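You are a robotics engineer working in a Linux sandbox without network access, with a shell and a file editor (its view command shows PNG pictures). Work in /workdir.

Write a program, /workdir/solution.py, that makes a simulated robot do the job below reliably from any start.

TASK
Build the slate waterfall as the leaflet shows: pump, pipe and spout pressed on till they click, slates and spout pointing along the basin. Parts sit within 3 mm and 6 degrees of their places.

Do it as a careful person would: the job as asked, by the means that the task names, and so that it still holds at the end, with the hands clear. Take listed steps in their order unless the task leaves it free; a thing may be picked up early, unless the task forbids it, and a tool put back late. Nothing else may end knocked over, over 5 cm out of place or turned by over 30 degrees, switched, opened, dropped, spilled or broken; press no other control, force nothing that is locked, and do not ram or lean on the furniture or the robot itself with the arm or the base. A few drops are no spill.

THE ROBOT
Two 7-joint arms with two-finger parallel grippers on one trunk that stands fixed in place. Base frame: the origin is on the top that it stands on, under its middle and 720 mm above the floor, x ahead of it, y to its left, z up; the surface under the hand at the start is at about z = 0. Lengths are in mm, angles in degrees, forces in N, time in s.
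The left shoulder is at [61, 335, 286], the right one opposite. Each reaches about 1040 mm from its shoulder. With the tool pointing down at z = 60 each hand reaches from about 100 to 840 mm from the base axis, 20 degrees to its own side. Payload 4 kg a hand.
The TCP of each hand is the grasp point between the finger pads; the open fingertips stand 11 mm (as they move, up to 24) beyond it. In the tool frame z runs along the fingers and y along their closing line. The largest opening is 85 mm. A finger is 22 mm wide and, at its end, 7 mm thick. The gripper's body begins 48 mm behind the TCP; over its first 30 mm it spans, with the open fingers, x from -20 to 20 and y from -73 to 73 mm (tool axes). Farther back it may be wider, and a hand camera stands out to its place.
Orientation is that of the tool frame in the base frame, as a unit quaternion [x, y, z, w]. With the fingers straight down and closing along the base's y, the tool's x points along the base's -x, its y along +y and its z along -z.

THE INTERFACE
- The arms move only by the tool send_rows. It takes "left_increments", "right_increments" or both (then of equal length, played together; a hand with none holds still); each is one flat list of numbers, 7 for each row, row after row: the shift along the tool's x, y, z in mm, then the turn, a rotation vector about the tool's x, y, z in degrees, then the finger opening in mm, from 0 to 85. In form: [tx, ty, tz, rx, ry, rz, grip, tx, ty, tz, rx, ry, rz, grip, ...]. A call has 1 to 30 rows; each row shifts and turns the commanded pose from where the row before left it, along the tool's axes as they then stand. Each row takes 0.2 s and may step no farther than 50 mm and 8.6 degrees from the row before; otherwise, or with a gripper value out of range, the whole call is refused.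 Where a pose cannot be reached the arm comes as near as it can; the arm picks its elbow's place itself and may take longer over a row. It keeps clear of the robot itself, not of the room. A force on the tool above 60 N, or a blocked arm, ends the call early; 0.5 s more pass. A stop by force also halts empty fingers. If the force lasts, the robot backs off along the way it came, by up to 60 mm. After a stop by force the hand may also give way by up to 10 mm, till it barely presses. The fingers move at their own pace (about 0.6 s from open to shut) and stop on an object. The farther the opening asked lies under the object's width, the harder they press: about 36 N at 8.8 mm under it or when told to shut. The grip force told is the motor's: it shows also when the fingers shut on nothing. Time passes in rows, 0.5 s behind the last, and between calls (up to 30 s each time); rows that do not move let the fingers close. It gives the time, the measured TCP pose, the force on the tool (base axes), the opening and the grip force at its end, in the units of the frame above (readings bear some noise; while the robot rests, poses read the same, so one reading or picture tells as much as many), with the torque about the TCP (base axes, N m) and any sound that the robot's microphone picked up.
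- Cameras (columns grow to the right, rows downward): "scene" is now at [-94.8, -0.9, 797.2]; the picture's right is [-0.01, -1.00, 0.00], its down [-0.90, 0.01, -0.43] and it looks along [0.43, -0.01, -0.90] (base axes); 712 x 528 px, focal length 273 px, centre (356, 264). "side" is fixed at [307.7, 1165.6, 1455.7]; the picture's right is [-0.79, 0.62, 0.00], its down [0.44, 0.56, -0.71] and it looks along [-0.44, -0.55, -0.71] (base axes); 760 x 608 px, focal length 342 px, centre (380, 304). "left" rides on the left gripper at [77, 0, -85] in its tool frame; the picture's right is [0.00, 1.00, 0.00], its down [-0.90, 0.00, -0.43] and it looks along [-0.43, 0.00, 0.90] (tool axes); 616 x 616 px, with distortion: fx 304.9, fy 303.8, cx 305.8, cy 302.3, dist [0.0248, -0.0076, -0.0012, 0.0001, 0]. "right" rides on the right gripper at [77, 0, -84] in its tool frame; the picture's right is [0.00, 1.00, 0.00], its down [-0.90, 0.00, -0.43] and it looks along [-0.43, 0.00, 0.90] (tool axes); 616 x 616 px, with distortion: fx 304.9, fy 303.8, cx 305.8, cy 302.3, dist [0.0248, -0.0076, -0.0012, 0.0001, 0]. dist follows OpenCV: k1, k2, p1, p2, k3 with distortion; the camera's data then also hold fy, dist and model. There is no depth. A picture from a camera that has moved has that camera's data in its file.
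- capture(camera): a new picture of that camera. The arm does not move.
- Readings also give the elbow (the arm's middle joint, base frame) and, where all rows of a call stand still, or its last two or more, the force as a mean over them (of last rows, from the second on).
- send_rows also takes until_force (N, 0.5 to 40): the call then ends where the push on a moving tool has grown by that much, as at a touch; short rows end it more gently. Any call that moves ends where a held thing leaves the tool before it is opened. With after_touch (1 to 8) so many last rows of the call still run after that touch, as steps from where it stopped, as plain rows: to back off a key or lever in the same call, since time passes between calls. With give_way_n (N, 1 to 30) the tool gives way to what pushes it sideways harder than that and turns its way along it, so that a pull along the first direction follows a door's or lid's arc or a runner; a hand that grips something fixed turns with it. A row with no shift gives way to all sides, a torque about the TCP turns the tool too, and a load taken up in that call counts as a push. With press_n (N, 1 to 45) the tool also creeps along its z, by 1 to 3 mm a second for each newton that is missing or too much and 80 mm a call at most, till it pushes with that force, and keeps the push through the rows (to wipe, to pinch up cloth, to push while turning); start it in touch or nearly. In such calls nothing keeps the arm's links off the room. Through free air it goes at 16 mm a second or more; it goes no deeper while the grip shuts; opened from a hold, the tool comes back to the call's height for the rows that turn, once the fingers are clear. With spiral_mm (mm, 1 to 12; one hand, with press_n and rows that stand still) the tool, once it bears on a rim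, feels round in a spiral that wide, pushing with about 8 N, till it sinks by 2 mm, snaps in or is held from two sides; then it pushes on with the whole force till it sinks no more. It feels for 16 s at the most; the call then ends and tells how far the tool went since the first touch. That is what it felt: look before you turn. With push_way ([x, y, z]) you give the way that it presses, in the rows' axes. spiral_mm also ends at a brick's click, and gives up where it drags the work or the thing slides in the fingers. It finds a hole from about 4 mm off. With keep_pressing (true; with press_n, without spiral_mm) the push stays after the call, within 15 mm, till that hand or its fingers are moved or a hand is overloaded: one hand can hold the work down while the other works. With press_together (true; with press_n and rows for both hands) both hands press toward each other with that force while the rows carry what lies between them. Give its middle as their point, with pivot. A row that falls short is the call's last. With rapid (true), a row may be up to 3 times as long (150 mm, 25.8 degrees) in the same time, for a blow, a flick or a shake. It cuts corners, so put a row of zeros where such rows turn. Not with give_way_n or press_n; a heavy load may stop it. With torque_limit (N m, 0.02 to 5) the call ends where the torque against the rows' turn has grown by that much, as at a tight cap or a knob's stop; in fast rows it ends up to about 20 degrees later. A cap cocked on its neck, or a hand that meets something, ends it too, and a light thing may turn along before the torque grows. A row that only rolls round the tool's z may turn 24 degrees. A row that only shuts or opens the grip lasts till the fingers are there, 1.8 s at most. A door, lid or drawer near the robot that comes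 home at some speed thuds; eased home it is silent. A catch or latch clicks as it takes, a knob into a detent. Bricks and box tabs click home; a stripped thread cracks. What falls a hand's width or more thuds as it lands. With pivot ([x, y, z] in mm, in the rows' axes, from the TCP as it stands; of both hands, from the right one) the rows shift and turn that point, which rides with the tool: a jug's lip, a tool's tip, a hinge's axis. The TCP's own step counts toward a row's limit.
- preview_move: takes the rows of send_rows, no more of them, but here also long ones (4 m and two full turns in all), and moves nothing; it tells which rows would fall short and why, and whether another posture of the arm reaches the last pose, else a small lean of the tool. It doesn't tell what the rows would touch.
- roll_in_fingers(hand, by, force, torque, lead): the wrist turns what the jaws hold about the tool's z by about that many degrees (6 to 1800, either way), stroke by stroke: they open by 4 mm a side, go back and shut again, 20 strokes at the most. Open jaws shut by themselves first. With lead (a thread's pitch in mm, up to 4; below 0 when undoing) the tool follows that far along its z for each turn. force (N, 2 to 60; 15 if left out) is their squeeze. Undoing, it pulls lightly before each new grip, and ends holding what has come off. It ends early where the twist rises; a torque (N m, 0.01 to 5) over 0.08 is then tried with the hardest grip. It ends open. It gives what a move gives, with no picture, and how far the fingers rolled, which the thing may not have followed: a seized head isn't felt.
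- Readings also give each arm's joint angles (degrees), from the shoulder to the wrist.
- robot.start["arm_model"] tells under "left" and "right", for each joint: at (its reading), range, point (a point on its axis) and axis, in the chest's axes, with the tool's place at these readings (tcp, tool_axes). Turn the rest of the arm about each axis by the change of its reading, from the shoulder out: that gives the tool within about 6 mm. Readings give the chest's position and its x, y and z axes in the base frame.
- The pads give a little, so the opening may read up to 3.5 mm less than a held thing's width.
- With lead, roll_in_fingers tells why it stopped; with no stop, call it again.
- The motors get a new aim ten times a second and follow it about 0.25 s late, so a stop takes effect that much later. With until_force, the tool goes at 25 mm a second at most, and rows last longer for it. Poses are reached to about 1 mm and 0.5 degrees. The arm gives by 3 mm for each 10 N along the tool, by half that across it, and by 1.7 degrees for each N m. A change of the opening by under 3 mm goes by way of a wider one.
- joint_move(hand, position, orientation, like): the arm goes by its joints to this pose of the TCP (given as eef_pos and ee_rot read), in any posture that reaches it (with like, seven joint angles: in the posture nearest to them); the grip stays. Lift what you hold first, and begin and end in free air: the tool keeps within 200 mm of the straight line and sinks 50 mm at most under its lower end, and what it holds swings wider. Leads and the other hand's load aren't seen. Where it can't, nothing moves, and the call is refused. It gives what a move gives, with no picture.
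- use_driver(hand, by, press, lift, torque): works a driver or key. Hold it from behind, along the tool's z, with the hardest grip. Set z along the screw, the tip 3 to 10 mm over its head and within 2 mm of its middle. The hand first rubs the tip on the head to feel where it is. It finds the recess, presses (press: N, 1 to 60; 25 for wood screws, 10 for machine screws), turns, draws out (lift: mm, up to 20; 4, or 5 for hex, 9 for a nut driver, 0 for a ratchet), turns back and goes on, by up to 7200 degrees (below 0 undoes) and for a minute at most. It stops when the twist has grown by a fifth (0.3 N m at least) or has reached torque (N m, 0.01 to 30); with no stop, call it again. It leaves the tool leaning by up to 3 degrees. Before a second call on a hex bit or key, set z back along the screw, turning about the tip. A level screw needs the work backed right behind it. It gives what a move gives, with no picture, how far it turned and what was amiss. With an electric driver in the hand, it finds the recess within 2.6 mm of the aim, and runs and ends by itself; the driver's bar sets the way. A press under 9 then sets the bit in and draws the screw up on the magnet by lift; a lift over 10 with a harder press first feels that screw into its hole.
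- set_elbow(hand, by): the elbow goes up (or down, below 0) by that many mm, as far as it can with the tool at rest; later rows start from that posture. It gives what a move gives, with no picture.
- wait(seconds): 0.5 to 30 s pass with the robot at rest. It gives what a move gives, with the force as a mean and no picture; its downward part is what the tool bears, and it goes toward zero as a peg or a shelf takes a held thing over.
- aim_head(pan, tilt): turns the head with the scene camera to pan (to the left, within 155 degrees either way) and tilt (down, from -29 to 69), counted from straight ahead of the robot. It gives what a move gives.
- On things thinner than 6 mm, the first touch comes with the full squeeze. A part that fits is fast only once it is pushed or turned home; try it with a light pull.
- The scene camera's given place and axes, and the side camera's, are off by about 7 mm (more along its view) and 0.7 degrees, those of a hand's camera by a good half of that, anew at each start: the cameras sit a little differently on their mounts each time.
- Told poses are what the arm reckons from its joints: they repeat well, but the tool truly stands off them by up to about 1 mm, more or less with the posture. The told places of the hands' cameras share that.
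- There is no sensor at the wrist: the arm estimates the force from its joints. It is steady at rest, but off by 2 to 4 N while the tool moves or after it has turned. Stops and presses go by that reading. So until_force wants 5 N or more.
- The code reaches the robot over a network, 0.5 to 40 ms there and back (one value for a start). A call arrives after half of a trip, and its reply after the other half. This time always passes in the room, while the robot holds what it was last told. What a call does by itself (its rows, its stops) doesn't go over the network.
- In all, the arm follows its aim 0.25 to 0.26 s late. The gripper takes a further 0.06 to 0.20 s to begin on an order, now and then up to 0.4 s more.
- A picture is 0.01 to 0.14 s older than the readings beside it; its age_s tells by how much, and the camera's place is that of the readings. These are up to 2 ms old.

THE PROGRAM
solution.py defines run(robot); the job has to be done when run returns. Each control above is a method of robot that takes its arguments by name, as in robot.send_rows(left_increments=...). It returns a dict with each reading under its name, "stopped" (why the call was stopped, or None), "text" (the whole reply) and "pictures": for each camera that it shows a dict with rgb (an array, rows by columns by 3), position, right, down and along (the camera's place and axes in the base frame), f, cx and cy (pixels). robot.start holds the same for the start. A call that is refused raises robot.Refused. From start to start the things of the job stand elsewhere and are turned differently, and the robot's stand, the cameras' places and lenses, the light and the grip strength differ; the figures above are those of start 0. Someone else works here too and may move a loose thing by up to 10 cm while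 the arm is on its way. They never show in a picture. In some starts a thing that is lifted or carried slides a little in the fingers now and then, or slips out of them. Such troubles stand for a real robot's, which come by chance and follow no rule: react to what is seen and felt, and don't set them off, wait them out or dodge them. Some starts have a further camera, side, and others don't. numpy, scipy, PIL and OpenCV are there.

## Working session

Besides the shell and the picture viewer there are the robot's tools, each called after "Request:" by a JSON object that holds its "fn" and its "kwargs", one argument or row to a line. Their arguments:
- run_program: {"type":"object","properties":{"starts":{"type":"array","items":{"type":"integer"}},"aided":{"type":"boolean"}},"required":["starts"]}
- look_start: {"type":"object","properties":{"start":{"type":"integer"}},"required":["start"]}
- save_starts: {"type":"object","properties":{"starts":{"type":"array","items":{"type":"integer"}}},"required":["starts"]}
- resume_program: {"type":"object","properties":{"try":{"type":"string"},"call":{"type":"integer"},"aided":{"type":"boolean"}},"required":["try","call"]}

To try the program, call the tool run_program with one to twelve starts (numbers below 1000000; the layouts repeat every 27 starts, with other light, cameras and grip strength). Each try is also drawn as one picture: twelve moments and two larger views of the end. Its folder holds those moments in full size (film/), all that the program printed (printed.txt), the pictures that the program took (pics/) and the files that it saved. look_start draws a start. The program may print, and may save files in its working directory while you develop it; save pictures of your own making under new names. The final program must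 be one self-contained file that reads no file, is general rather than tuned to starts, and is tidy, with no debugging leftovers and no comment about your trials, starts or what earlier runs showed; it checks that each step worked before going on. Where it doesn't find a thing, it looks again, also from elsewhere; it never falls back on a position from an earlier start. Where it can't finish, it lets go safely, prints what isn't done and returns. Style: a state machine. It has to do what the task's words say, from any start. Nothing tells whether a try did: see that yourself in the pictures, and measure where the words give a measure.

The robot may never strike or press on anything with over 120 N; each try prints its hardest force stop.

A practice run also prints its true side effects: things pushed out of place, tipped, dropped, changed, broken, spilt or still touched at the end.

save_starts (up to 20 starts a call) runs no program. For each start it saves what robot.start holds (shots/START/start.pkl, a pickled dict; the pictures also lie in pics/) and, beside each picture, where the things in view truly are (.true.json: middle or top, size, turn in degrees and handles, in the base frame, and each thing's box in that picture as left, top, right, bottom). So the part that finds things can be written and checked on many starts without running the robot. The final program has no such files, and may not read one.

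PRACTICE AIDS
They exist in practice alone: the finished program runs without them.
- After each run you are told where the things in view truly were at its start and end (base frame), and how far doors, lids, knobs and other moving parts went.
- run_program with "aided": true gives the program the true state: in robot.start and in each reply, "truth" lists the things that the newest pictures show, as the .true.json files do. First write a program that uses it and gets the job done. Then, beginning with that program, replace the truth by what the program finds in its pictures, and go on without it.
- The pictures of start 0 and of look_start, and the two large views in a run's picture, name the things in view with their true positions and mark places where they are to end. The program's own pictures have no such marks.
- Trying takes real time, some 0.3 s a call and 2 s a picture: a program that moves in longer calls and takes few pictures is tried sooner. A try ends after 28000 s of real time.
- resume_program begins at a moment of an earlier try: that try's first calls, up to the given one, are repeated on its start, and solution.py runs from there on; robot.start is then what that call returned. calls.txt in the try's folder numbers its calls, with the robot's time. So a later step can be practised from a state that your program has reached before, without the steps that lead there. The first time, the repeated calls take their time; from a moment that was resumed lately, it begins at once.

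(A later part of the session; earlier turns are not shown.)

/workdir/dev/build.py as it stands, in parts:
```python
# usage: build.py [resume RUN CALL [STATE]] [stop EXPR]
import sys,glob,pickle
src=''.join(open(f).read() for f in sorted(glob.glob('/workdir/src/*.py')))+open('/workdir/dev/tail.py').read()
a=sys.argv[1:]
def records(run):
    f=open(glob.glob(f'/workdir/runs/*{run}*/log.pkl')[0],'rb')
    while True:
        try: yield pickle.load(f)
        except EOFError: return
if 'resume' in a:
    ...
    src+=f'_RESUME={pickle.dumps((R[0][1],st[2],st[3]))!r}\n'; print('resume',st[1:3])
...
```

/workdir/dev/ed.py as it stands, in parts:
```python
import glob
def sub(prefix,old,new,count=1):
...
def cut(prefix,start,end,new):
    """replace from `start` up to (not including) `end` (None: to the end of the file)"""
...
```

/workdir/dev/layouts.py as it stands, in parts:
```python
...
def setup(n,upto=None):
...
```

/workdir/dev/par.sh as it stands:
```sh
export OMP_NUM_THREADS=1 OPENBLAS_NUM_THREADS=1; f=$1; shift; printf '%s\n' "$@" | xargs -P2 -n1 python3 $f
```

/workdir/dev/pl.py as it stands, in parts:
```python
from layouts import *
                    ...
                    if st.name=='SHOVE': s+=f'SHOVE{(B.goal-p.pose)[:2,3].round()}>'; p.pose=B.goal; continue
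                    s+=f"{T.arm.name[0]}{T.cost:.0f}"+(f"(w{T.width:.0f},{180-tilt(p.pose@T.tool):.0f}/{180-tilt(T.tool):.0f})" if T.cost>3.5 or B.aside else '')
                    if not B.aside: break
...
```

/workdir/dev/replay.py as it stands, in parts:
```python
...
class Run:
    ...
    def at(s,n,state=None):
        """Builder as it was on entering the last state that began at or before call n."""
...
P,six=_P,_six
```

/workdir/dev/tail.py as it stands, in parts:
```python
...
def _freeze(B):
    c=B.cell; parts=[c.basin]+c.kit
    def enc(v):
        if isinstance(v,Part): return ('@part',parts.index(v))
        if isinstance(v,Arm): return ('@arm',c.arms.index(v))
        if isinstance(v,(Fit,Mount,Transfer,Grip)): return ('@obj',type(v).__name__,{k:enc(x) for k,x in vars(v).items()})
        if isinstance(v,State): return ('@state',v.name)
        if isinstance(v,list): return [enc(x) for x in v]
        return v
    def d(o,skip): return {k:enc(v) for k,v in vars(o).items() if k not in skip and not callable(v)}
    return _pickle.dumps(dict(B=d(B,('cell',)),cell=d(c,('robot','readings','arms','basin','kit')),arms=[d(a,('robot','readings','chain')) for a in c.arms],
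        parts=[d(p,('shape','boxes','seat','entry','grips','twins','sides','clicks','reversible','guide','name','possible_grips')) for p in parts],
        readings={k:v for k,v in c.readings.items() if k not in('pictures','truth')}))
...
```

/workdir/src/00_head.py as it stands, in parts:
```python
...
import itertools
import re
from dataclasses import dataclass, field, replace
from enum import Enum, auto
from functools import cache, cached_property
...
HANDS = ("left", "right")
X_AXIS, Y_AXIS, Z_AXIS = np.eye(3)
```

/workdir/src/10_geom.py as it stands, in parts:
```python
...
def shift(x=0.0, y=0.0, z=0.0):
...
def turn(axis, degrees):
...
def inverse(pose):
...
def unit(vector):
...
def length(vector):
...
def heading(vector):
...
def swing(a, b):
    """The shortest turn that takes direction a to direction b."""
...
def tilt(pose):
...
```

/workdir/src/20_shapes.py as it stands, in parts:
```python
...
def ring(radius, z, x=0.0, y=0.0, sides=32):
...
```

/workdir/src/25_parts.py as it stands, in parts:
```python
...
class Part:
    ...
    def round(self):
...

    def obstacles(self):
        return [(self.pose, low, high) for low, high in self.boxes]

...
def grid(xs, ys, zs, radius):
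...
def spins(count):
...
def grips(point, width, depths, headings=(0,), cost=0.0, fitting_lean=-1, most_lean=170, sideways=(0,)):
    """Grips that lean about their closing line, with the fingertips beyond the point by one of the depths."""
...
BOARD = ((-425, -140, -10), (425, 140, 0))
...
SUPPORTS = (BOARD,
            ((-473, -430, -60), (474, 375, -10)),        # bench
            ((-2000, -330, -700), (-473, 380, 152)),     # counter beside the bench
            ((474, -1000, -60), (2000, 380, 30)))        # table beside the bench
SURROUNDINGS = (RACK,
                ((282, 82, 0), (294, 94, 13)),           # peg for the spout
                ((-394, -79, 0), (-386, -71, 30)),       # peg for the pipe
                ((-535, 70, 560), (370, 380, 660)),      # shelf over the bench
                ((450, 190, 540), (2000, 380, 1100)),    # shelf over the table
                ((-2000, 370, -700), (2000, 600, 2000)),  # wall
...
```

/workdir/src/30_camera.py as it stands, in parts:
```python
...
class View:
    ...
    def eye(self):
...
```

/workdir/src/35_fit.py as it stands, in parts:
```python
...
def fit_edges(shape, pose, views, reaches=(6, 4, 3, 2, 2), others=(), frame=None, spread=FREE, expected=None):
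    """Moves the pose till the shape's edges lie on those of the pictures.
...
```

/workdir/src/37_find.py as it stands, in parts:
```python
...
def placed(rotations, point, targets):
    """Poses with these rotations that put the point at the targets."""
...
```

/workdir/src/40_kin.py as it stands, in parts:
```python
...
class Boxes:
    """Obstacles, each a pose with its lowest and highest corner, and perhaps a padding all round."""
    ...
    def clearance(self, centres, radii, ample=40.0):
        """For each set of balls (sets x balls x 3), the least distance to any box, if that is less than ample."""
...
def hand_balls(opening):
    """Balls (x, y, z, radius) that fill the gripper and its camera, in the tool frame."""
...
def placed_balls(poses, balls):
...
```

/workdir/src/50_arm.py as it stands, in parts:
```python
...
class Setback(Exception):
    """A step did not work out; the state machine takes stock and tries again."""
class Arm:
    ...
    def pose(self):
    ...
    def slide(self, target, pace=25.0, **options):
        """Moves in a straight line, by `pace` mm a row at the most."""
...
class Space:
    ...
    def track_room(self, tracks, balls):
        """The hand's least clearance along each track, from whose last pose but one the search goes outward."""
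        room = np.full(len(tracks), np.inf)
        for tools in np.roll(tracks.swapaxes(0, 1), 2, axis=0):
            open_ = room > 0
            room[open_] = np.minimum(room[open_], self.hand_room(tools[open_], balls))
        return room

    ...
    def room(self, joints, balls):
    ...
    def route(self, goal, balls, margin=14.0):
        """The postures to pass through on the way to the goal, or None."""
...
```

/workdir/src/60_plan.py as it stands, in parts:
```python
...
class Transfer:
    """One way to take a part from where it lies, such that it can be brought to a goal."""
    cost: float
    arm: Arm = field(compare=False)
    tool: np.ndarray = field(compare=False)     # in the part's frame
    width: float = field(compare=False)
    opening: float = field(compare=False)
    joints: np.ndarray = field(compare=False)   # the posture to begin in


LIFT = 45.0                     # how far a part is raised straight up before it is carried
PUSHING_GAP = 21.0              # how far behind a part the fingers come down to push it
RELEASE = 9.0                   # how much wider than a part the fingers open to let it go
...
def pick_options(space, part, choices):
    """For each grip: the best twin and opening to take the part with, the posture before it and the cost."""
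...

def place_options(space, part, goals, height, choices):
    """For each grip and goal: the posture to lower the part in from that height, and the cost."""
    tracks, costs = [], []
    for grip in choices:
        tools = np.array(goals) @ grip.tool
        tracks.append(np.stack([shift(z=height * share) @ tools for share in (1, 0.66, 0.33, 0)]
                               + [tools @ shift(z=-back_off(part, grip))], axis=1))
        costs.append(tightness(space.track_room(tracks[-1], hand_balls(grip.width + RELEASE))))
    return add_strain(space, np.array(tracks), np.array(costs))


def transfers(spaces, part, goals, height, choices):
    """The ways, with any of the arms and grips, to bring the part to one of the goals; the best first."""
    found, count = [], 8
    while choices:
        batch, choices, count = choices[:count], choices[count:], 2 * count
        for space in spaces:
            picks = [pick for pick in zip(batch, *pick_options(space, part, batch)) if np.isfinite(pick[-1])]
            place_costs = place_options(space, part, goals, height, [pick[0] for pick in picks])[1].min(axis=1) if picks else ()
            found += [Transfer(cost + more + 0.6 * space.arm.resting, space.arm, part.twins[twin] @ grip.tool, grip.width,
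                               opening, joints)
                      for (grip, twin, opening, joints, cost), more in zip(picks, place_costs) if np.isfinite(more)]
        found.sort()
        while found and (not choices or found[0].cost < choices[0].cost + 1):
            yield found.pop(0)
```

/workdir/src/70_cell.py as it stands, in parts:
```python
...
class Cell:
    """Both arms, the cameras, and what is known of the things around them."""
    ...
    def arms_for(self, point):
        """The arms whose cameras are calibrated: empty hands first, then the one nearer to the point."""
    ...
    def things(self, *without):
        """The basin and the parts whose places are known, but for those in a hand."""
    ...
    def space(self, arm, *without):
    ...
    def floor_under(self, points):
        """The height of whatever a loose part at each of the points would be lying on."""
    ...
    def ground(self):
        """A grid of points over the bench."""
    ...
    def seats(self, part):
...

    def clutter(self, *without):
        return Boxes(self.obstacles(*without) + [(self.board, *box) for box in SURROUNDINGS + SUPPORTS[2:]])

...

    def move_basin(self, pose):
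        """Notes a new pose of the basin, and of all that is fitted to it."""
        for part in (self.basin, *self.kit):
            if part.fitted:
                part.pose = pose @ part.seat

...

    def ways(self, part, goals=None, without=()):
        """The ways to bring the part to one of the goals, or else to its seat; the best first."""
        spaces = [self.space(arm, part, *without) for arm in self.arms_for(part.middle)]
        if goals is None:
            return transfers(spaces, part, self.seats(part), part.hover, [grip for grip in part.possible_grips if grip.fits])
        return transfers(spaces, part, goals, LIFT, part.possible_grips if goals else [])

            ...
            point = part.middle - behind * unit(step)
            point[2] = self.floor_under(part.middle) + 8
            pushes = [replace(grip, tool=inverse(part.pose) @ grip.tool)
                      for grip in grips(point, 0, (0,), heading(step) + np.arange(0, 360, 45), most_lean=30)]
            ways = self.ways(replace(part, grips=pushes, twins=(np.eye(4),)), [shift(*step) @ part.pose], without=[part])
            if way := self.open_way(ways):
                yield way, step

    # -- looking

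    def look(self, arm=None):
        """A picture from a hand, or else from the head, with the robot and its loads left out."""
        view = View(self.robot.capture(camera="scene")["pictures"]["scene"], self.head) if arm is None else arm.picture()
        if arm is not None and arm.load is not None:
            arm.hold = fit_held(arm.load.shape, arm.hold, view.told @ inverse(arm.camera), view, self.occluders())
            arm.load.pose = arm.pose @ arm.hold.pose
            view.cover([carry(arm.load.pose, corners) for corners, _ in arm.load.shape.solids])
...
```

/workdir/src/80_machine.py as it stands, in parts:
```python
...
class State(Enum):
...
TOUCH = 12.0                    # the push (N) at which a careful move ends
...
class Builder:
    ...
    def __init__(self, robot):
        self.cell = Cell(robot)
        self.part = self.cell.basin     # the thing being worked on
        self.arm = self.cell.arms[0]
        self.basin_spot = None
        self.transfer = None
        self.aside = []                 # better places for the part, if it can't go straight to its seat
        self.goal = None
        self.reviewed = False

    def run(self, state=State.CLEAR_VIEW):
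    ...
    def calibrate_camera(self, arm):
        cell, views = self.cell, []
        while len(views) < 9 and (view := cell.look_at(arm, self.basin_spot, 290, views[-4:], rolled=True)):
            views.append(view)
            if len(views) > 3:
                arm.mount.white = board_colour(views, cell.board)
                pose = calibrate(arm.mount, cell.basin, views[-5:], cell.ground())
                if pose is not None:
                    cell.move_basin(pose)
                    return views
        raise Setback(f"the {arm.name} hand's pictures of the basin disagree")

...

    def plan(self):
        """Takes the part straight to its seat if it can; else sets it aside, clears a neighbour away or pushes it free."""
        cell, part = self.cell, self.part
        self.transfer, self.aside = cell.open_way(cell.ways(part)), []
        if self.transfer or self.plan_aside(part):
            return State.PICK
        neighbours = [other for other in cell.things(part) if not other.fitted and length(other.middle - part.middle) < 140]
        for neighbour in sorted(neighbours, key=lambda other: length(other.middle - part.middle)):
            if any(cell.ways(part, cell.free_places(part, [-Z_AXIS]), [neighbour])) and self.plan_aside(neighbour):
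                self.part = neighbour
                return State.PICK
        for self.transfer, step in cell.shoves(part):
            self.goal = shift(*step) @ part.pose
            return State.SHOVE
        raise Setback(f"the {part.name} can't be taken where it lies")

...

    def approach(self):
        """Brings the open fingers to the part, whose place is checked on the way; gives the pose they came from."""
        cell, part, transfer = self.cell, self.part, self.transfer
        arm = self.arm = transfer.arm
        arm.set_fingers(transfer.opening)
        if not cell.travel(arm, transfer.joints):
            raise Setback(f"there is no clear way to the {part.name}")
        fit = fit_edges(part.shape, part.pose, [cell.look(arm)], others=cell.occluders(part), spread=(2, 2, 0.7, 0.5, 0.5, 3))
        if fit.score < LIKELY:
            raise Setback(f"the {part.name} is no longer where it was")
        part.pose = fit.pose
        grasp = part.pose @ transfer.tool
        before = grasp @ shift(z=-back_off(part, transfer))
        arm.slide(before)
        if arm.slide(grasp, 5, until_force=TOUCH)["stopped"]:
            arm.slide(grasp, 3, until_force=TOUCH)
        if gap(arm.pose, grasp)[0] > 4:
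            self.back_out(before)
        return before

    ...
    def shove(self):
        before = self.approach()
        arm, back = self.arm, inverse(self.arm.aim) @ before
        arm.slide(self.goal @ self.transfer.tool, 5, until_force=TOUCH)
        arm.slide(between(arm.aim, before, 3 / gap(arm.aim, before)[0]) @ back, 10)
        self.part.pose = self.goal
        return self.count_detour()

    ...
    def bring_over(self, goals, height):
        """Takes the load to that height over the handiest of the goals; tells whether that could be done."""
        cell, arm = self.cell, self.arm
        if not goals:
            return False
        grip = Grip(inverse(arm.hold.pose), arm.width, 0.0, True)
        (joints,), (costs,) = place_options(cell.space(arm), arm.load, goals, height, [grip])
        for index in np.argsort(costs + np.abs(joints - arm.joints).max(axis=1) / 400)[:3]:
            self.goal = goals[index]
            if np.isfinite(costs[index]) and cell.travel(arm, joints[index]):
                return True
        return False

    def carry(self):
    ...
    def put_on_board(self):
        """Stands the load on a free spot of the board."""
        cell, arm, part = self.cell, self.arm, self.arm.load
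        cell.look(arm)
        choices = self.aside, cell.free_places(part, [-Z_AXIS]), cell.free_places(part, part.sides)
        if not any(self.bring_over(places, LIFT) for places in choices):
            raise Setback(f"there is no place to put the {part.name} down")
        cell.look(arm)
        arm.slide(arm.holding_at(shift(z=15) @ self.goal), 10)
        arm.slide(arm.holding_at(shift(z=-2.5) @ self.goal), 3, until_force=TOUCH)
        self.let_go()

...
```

```bash
cd /workdir/dev; cat > e1.py <<'E'
from ed import *
sub('60','''    tool: np.ndarray = field(compare=False)     # in the part's frame
''','''    lies: np.ndarray = field(compare=False)     # the part's pose, of those that look the same
    tool: np.ndarray = field(compare=False)     # in the part's frame
''')
sub('60','''space.arm, part.twins[twin] @ grip.tool, grip.width,
                               opening, joints)''','''space.arm, part.pose @ part.twins[twin], grip.tool,
                               grip.width, opening, joints)''')
sub('80','fit = fit_edges(part.shape, part.pose, [cell.look(arm)]','fit = fit_edges(part.shape, transfer.lies, [cell.look(arm)]')
sub('60','def place_options(space, part, goals, height, choices):','def place_options(space, part, goals, height, choices, grace=0.0):')
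sub('60','hand_balls(grip.width + RELEASE))))','hand_balls(grip.width + RELEASE)) + grace))')
sub('50','open_ = room > 0\n','open_ = room > -3\n')
sub('80','arm.load, goals, height, [grip])','arm.load, goals, height, [grip], grace=2)')
E
python3 e1.py; sed -i 's/p.pose@T.tool/T.lies@T.tool/' pl.py; cat > q9.py <<'E'
from replay import *
R=Run('011_start61'); B=R.at(148,'PLAN'); cell=B.cell; p=B.part
t=time.time(); B.plan(); T=B.transfer; print(len(B.aside),T.arm.name,T.cost,T.width,P(T.tool),P(T.lies@T.tool),time.time()-t)
for name in sorted(glob.glob('../runs/01[01]*/log.pkl')):
    R=Run(name.split('/')[2]); 
    if len(R.states)<5: continue
    B=R.at(R.states[3][1]); print(R.dir[-11:],'board',P(B.cell.board),[six(a.mount.error) for a in B.cell.arms],[round(R.start['pictures'][h]['f']) for h in HANDS])
E
python3 q9.py
```

```text
1 right 5.980312426558569 36 [-18.0, 0.0, -3.2] yaw 0.0 tilt 80.0 [177.8, 94.6, 29.1] yaw 35.3 tilt 169.8 8.44854211807251
010_start66 board [625.9, -346.5, -30.0] yaw 179.9 tilt 0.0 ['[0.0, 0.0, 0.0, 0.0, 0.0, 0.0]', '[-5.2, 2.6, -7.1, -0.0, -0.0, 0.1]'] [305, 305]
011_start54 board [346.1, 24.3, 11.1] yaw -90.4 tilt 0.0 ['[2.3, 1.9, -3.0, -0.2, 0.3, -0.0]', '[4.0, 4.7, -2.4, -0.2, 0.1, 0.1]'] [305, 305]
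011_start57 board [346.3, 25.6, 9.0] yaw -90.1 tilt 0.0 ['[0.8, -1.7, -2.0, 0.2, -0.2, 0.1]', '[3.5, 0.1, -2.2, -0.0, 0.3, 0.0]'] [305, 305]
011_start61 board [346.3, 24.0, 11.8] yaw -89.9 tilt 0.0 ['[1.0, 2.1, 4.2, -0.1, 0.4, 0.3]', '[2.3, 4.0, -3.4, 0.1, -0.1, 0.5]'] [305, 305]
011_start63 board [347.4, 25.9, 8.8] yaw -90.2 tilt 0.0 ['[-0.8, -0.1, 4.9, -0.1, 0.2, 0.2]', '[2.1, 3.5, -8.4, -0.1, 0.0, 0.0]'] [305, 305]
011_start68 board [346.7, 25.3, 10.1] yaw -90.3 tilt 0.0 ['[-0.6, -1.2, -10.2, -0.1, 0.1, -0.0]', '[-4.5, 4.3, 6.5, 0.1, -0.2, -0.1]'] [305, 305]
011_start77 board [346.2, 24.5, 11.2] yaw -90.1 tilt 0.0 ['[1.3, -1.7, 1.4, 0.0, -0.0, 0.0]', '[-0.6, -0.9, 1.9, 0.2, -0.0, 0.0]'] [305, 305]
```

```bash
cd /workdir/dev; cat > slides.sh <<'E'
for f in ../runs/$1*/trace.txt; do awk -v f=$f '/^[A-Z]/{st=$1" "$2" "$3" "$4} /pic [0-9]/{pic=$1} /^ *held/{l=$0; gsub(/[\[\],]/,""); m=0; for(i=4;i<=9;i++) if ($i>m||-$i>m) m=($i>0?$i:-$i); if (m>1.6||$2<0.4) print substr(f,9,12),st,pic,l}' $f | sed 's/  */ /g'; done
E
bash slides.sh 01; python3 - <<'E'
from ed import *
sub('80','290, views[-4:], rolled=True)','330, views[-4:], 28, rolled=True)')
sub('80','if len(views) > 3:','if len(views) > 4:')
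sub('80','views[-5:], cell.ground())','views[-6:], cell.ground())')
E
timeout 570 bash par.sh pl.py $(seq 0 26)
```

```text
010_start66/ AIM pipe #105 t=216 #106 held 0.33 moved [-0.0, 0.0, -0.0, 0.0, 0.0, 0.0]
010_start66/ AIM pipe #105 t=216 #108 held 0.33 moved [0.0, 0.0, 0.0, 0.0, 0.0, 0.0]
010_start66/ AIM pipe #105 t=216 #110 held 0.35 moved [-0.0, 0.0, -0.0, 0.0, 0.0, 0.0]
010_start66/ LOWER pipe #110 t=220 #113 held 0.31 moved [-0.0, 0.0, -0.0, 0.0, 0.0, 0.0]
010_start66/ LOWER pipe #110 t=220 #116 held 0.35 moved [-0.0, 0.0, -0.0, 0.0, 0.0, 0.0]
011_start61/ SET_DOWN pump #98 t=287 #99 held 0.88 moved [-2.5, -0.5, -1.8, 0.0, -0.1, -0.4]
011_start68/ AIM medium slate #266 #267 held 0.84 moved [0.0, 0.0, 6.4, -0.1, -0.4, 1.2]
011_start68/ AIM second fern #451 #456 held 0.91 moved [0.1, 0.0, 4.4, 0.0, 0.7, -0.0]
0 r3 r1 l1 r1 l5(w56,0/0) r2 r2 l2 r4(w39,10/10) r7(w39,25/20) [15s]
1 r2 r1 l1 r1 l2 r4(w50,22/30)@[140.   0.]>r2 r2 l2 r4(w39,10/10) l3 [19s]
2 r4(w34,12/20) r1 l1 r1 l6(w56,0/0) r2 r2 l2 l4(w39,10/10) r3 [12s]
3 r4(w34,6/20) l1(w14,10/10)pipe@[100.   0.]>r2 l1 r1 l2 r2 l2 r3(w50,0/0)@[120. -40.]>l2 r4(w39,10/10) r3 [21s]
4 r2 r1(w24,10/10)@[-280. -100.]>r1 l1 r1 r5(w56,0/0) r2 r6(w44,15/20) l5(w22,40/40) r4(w39,10/10) l4(w39,10/10) [15s]
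5 r4(w34,10/10) l1 l1 r1 l2 l4(w50,10/10) r2 r4(w22,10/10) r5(w39,10/10) r3 [11s]
6 r5(w34,20/20) r1 l1 r1 l2 r2 l3 r6(w22,10/10) r4(w39,10/10) l4(w39,10/10) [10s]
7 r3(w46,4/30)@[ 100. -100.]>r1 r5(w36,40/50)@[-280. -100.]>r1 l1 r1 l2(w56,3/10)@[-320.   60.]>r1 r2 r2 l2 r4(w39,10/10) r6(w39,23/20) [23s]
8 l1(w14,10/10)pipe@[100.   0.]>r8(w8,23/40)@[-280. -100.]>r1 r2 l1 r1 l2 r2 r2 l2 r4(w39,10/10) r4(w39,10/10) [29s]
9 r16(w34,60/60)@[100. -80.]>l1 r3 l1 r1 SHOVE[-29.   9.]>r8(w56,20/20)@[-280.  -60.]>r1 r2 l4(w44,18/20) r4(w22,10/10)@[240. -20.]>l2 r4(w39,10/10) r3 [27s]
10 r3 r5(w36,40/40)@[100.   0.]>r1 l1 r1 l3 l3 r2 l5(w22,20/20)@[240. -20.]>l2 l6(w39,20/20) l3 [29s]
11 r2 l7(w36,30/60)@[200.  40.]>l1 l1 r1 l2 l2 l2 l2 l4(w39,10/10) r3 [15s]
12 r2 r2 r5(w14,50/50) r5(w34,40/40) r2 r6(w50,10/10) r3 r5(w22,20/20) r2(w39,30/30)@[220. -80.]>r4(w39,10/10) r5(w39,10/10) [14s]
13 r1 r2 l1 r1 l2 r2 l4(w44,20/20) l2 r4(w39,10/10) l3 [16s]
14 r4(w34,10/10) r2 l1 r1 l2 r2 l4(w44,23/30) l6(w22,20/20) l4(w39,10/10) r3 [13s]
16 r2 l1(w14,10/10)pipe@[100.   0.]>r2 l1 r1 l2 r2 r3(w70,0/0)@[140. -20.]>l2 l7(w22,30/30) r4(w39,10/10) l3 [15s]
15 r9(w8,40/40)@[260.  20.]>l1 r1(w24,10/10)@[100.   0.]>l1 l1 r1 l2 r2 r6(w44,32/40) l5(w50,30/30)@[120. -20.]>l2 r4(w39,10/10) r3 [25s]
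17 r2 r1 l1 r1 l2 l3 l2 r5(w8,20/20)@[240. -20.]>l2 l4(w39,10/10) l3 [16s]
18 r6(w46,37/40)@[100.   0.]>r1 r6(w36,40/50)@[-280. -100.]>r1 l1 r1 l2 r2 r2 l2 r4(w39,10/10) l4(w39,10/10) [27s]
19 r1 r1 l1 r1 l2 r2 l2 l2 l5(w39,10/10) r3 [12s]
20 r4(w34,5/20) r2 l1 r1 l2 r2 l3(w70,0/0)@[140.   0.]>l2 r2 r4(w39,10/10) r6(w39,23/20) [11s]
21 r7(w8,19/30)@[ 100. -100.]>r1 r1 l1 r1 l3 r2 r2 l2 r4(w39,10/10) r6(w39,24/20) [13s]
22 r2 r6(w36,0/0) r5(w14,50/50) r5(w34,40/40) r2 r3 r8(w44,10/10) r3 r5(w39,10/10) r5(w39,20/20) [10s]
23 r7(w8,19/30)@[100. -20.]>r1 r2 l1 r1 l2 r2 r2 l5(w22,20/20) r4(w39,10/10) l5(w39,21/90)@[140.   0.]>r2(w39,44/30)@[220. -80.]>l3 [21s]
25 r2 r1 l1 r1 l2 r2 r2 r2 r4(w39,10/10) l3 [14s]
24 r2 l13(w36,71/110)@[-280. -100.]>l7(w36,40/50)@[-280. -100.]>r1 l1 r1 l2 r2 r2 r3(w50,0/0)@[120.   0.]>l2 r4(w39,10/10) l4(w39,10/10) [34s]
26 r4(w34,20/20) r3 l1 r1 l2 r2 l2 l3 r6(w39,25/20) r4(w39,10/10) [11s]
```

```bash
cd /workdir/dev; cat > e1.py <<'E'
from ed import *
cut('70','    def ways(self, part','    # -- looking','')
cut('70','    def clutter(self','    def move_basin','')
open('/workdir/src/75_planner.py','w').write('''# ---------------------------------------------------------------- planning the next move

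@dataclass(order=True)
class Plan:
    cost: float                                 # of the hardest move that it leads to, with some more for each detour
    part: Part = field(compare=False)
    transfer: Transfer = field(compare=False)
    places: list = field(compare=False)         # where the part is to go, unless to its seat
    pushes: bool = field(compare=False, default=False)


EASY = 6.5                      # the cost under which no other plans are weighed


class Planner:
    """Finds the next move toward fitting a part: straight to its seat, or by one of several detours."""

    def __init__(self, cell):
        self.cell = cell

    def best_plan(self, part):
        plans = []
        for plan in itertools.chain(self.straight(part), self.regrips(part), self.clearings(part), self.shoves(part)):
            plans.append(plan)
            if plan.cost < EASY:
                break
        return min(plans, default=None)

    def ways(self, part, goals=None, without=()):
        """The ways to bring the part to one of the goals, or else to its seat; the best first."""
        cell = self.cell
        spaces = [cell.space(arm, part, *without) for arm in cell.arms_for(part.middle)]
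        if goals is None:
            return transfers(spaces, part, cell.seats(part), part.hover, [grip for grip in part.possible_grips if grip.fits])
        return transfers(spaces, part, goals, LIFT, part.possible_grips if goals else [])

    def open_way(self, ways):
        """The first of the ways to whose beginning there is a route."""
        return next((way for way in itertools.islice(ways, 5)
                     if self.cell.space(way.arm).route(way.joints, hand_balls(way.opening))), None)

    def clutter(self, *without):
        return Boxes(self.cell.obstacles(*without) + [(self.cell.board, *box) for box in SURROUNDINGS + SUPPORTS[2:]])

    def free_places(self, part, downward=(-Z_AXIS,)):
        """Poses of the part, with one of the given faces down, on the three roomiest spots of the board."""
        board, clutter, places = self.cell.board, self.clutter(part), []
        spots = np.array(grid(range(-320, 321, 20), range(-100, 81, 20), (0,), 0))[:, :3]
        spots = spots[spots[:, 1] > BOARD[0][1] + 0.8 * part.shape.radius]
        merit = clutter.clearance(carry(board, spots)[:, None], 0, part.shape.radius + 70) - length(spots * [0.06, 0.2, 0])
        rotations = np.reshape([spin @ swing(face, -Z_AXIS) for face in downward for spin in spins(12)], (-1, 4, 4))[:, :3, :3]
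        heights = (rotations[:, 2] @ (part.shape.middle - part.shape.corners).T).max(axis=1)
        for _ in range(3):
            spot = spots[np.argmax(merit)]
            merit[length(spots - spot) < 110] = -np.inf
            poses = board @ placed(rotations, part.shape.middle, spot + Z_AXIS * heights[:, None])
            places += list(poses[clutter.clearance(*placed_balls(poses, part.balls())) > 6])
        return places

    def straight(self, part):
        if way := self.open_way(self.ways(part)):
            yield Plan(way.cost, part, way, [])

    def regrips(self, part):
        """Plans to put the part down where it can be taken better: upright, or else on a side."""
        upright = self.free_places(part)
        for places, next_goals, detours in ((upright, None, 1), (self.free_places(part, part.sides), upright, 3)):
            if way := self.open_way(self.ways(part, places)):
                _, (costs,) = place_options(self.cell.space(way.arm, part), part, places, LIFT, [way])
                for index in np.argsort(costs)[:min(np.isfinite(costs).sum(), 10)]:
                    for onward in itertools.islice(self.ways(part.lying_at(places[index]), next_goals, [part]), 1):
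                        cost = max(way.cost + costs[index] - costs.min(), onward.cost)
                        yield Plan(cost + detours, part, way, [places[index]])
                yield Plan(way.cost + detours + 15, part, way, places)
            if tilt(part.pose) < 45:
                break

    def clearings(self, part):
        """Plans to take a neighbour out of the way."""
        for other in self.cell.things(part):
            if not other.fitted and length(other.middle - part.middle) < 100 + other.shape.radius:
                onward = next(self.ways(part, self.free_places(part), [other]), None)
                places = [pose for pose in self.free_places(other) if length(pose[:3, 3] - part.middle) > 150]
                if onward and (way := self.open_way(self.ways(other, places))):
                    yield Plan(max(way.cost, onward.cost) + 2, other, way, places)

    def shoves(self, part):
        """Plans to push the part to where it has more room."""
        cell, clutter, balls = self.cell, self.clutter(part), part.balls()
        steps = carry(turn(Z_AXIS, heading(part.pose[:3, 0])), np.vstack([ring(far, 0, sides=16) for far in (30, 60, 90, 120)]))
        merit = clutter.clearance((part.middle + steps)[:, None], 0, 75) - length(steps) / 12
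        good = cell.floor_under(part.middle + 1.2 * steps) == cell.floor_under(part.middle)
        needed = min(clutter.clearance(*placed_balls([part.pose], balls))[0], 0) - 2
        for share in (0.25, 0.5, 0.75, 1):
            good &= clutter.clearance(*placed_balls([shift(*share * step) @ part.pose for step in steps], balls)) > needed
        for step in steps[good][np.argsort(-merit[good])[:12]]:
            behind = ((part.middle - carry(part.pose, part.shape.corners)) @ unit(step)).max() + PUSHING_GAP
            point, goal = part.middle - behind * unit(step), shift(*step) @ part.pose
            point[2] = cell.floor_under(part.middle) + 8
            pushes = [replace(grip, tool=inverse(part.pose) @ grip.tool)
                      for grip in grips(point, 0, (0,), heading(step) + np.arange(0, 360, 45), most_lean=30)]
            if way := self.open_way(self.ways(replace(part, grips=pushes, twins=(np.eye(4),)), [goal], [part])):
                onward = next(self.ways(part.lying_at(goal), self.free_places(part), [part]), None)
                yield Plan(max(way.cost, onward.cost if onward else 20) + 4, part, way, [goal], pushes=True)


''')
sub('25','''    def obstacles(self):''','''    def lying_at(self, pose):
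        """The same part as if it were elsewhere."""
        double = copy(self)
        double.pose, double.failed_grasps = pose, []
        return double

    def obstacles(self):''')
sub('00','import re\n','import re\nfrom copy import copy\n')
cut('80','    def plan(self):','    def approach','''    def plan(self):
        plan = self.planner.best_plan(self.part)
        if plan is None:
            raise Setback(f"the {self.part.name} can't be taken where it lies")
        self.part, self.transfer, self.aside = plan.part, plan.transfer, plan.places
        return State.SHOVE if plan.pushes else State.PICK

''')
sub('80','''        self.cell = Cell(robot)
''','''        self.cell = Cell(robot)
        self.planner = Planner(self.cell)
''')
sub('80','''        arm.slide(self.goal @ self.transfer.tool, 5, until_force=TOUCH)''','''        arm.slide(self.aside[0] @ self.transfer.tool, 5, until_force=TOUCH)''')
sub('80','self.part.pose = self.goal','self.part.pose = self.aside[0]')
sub('80','cell.free_places(part, [-Z_AXIS]), cell.free_places(part, part.sides)','self.planner.free_places(part), self.planner.free_places(part, part.sides)')
sub('80','''        self.reviewed = False
''','')
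E
python3 e1.py; sed -i "s/B=d(B,('cell',))/B=d(B,('cell','planner'))/" tail.py; sed -i 's/B.goal/B.aside[0]/g' pl.py; timeout 570 bash par.sh pl.py 0 3 8 9 15 21 22 24 11 16 23
```

```text
3 r4(w34,6/20) l1(w14,10/10)pipe@[100.   0.]>r2 l1 r1 l2 r2 l2 r3(w50,0/0)@[200.  40.]>l2 r4(w39,10/10) r3 [19s]
0 r3 r1 l1 r1 l5(w56,0/0) r2 r2 l2 r4(w39,10/10) r3(w39,15/30)@[-320.   40.]>l3 [19s]
8 l1(w14,10/10)pipe@[100.   0.]>r8(w8,23/40)@[-280. -100.]>r1 r2 l1 r1 l2 r2 r2 l2 r4(w39,10/10) r4(w39,10/10) [25s]
15 l1(w14,10/10)pipe@[100.   0.]>r3 r2 l1 r1 l2 r2 r6(w44,32/40) l5(w50,30/30)@[120. -20.]>l2 r4(w39,10/10) r3 [25s]
9 l1(w14,10/10)pipe@[100. -80.]>l5(w46,40/40)@[ 200. -100.]>l1 r3 l1 r1 SHOVE[-29.   9.]>l1(w50,0/0)medium slate@[-320.   40.]>r5(w56,10/10)@[160.   0.]>r1 l3 l4(w44,18/20) r4(w22,10/10)@[240. -20.]>l2 r4(w39,10/10) r3 [58s]
22 r2 r6(w36,0/0) r5(w14,50/50) r5(w34,40/40) r2 r3 r4(w70,0/0)@[240. -60.]>r3 r3 r5(w39,10/10) r5(w39,20/20) [12s]
21 r7(w8,19/30)@[100.  20.]>r1 r1 l1 r1 l3 r2 r2 l2 r4(w39,10/10) r6(w39,24/20) [24s]
24 r2 l14(w36,71/70)@[220.  80.]>l1 l1 r1 l2 r2 r2 r3(w50,0/0)@[120.   0.]>l2 r4(w39,10/10) l4(w39,10/10) [18s]
16 r2 l1(w14,10/10)pipe@[100.   0.]>r2 l1 r1 l2 r2 r3(w70,0/0)@[140. -20.]>l2 r3(w22,10/10)@[120.   0.]>l2 r4(w39,10/10) l3 [24s]
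23 r7(w8,19/30)@[100. -20.]>r1 r2 l1 r1 l2 r2 r2 l5(w22,20/20) r4(w39,10/10) l5(w39,21/90)@[140.   0.]>r2(w39,44/30)@[220. -80.]>l3 [80s]
11 r2 l1(w14,10/10)pipe@[100. -20.]>l6(w36,50/40)@[  80. -100.]>r1 l1 r1 l2 l2 l2 l2 l4(w39,10/10) r3 [127s]
```

```bash
cd /workdir/dev; cat > q9.py <<'E'
from layouts import *
n,k=map(int,sys.argv[1:3]); B,cell=setup(n,k); p=cell.kit[k]; print(p.pose)
for g in (B.planner.straight,B.planner.regrips,B.planner.clearings,B.planner.shoves):
    print(g.__name__,[(float(round(q.cost,1)),q.part.name,q.transfer.arm.name,float(round(q.transfer.cost,1))) for q in g(p)])
for a in cell.arms:
    sp=cell.space(a,p); G=p.possible_grips; tw,op,j,c=pick_options(sp,p,G); print(a.name,[(G[i].width,round(180-tilt(p.pose@p.twins[tw[i]]@G[i].tool)),float(round(c[i],1))) for i in np.argsort(c)[:5]])
E
python3 q9.py 24 1
```

```text
[[  0.2   0.9  -0.4 189. ]
 [ -1.    0.2  -0.1 442. ]
 [  0.    0.4   0.9  22. ]
 [  0.    0.    0.    1. ]]
straight []
regrips [(15.1, 'filter block', 'left', 14.1), (30.1, 'filter block', 'left', 14.1)]
clearings [(16.1, 'pipe', 'left', 0.7)]
shoves []
left [(36, 71, 11.4), (36, 71, 12.2), (36, 157, inf), (36, 157, inf), (24, 161, inf)]
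right [(36, 21, inf), (36, 21, inf), (24, 21, inf), (36, 23, inf), (36, 23, inf)]
```

```bash
cd /workdir; python3 dev/build.py
```

```text
(no output)
```

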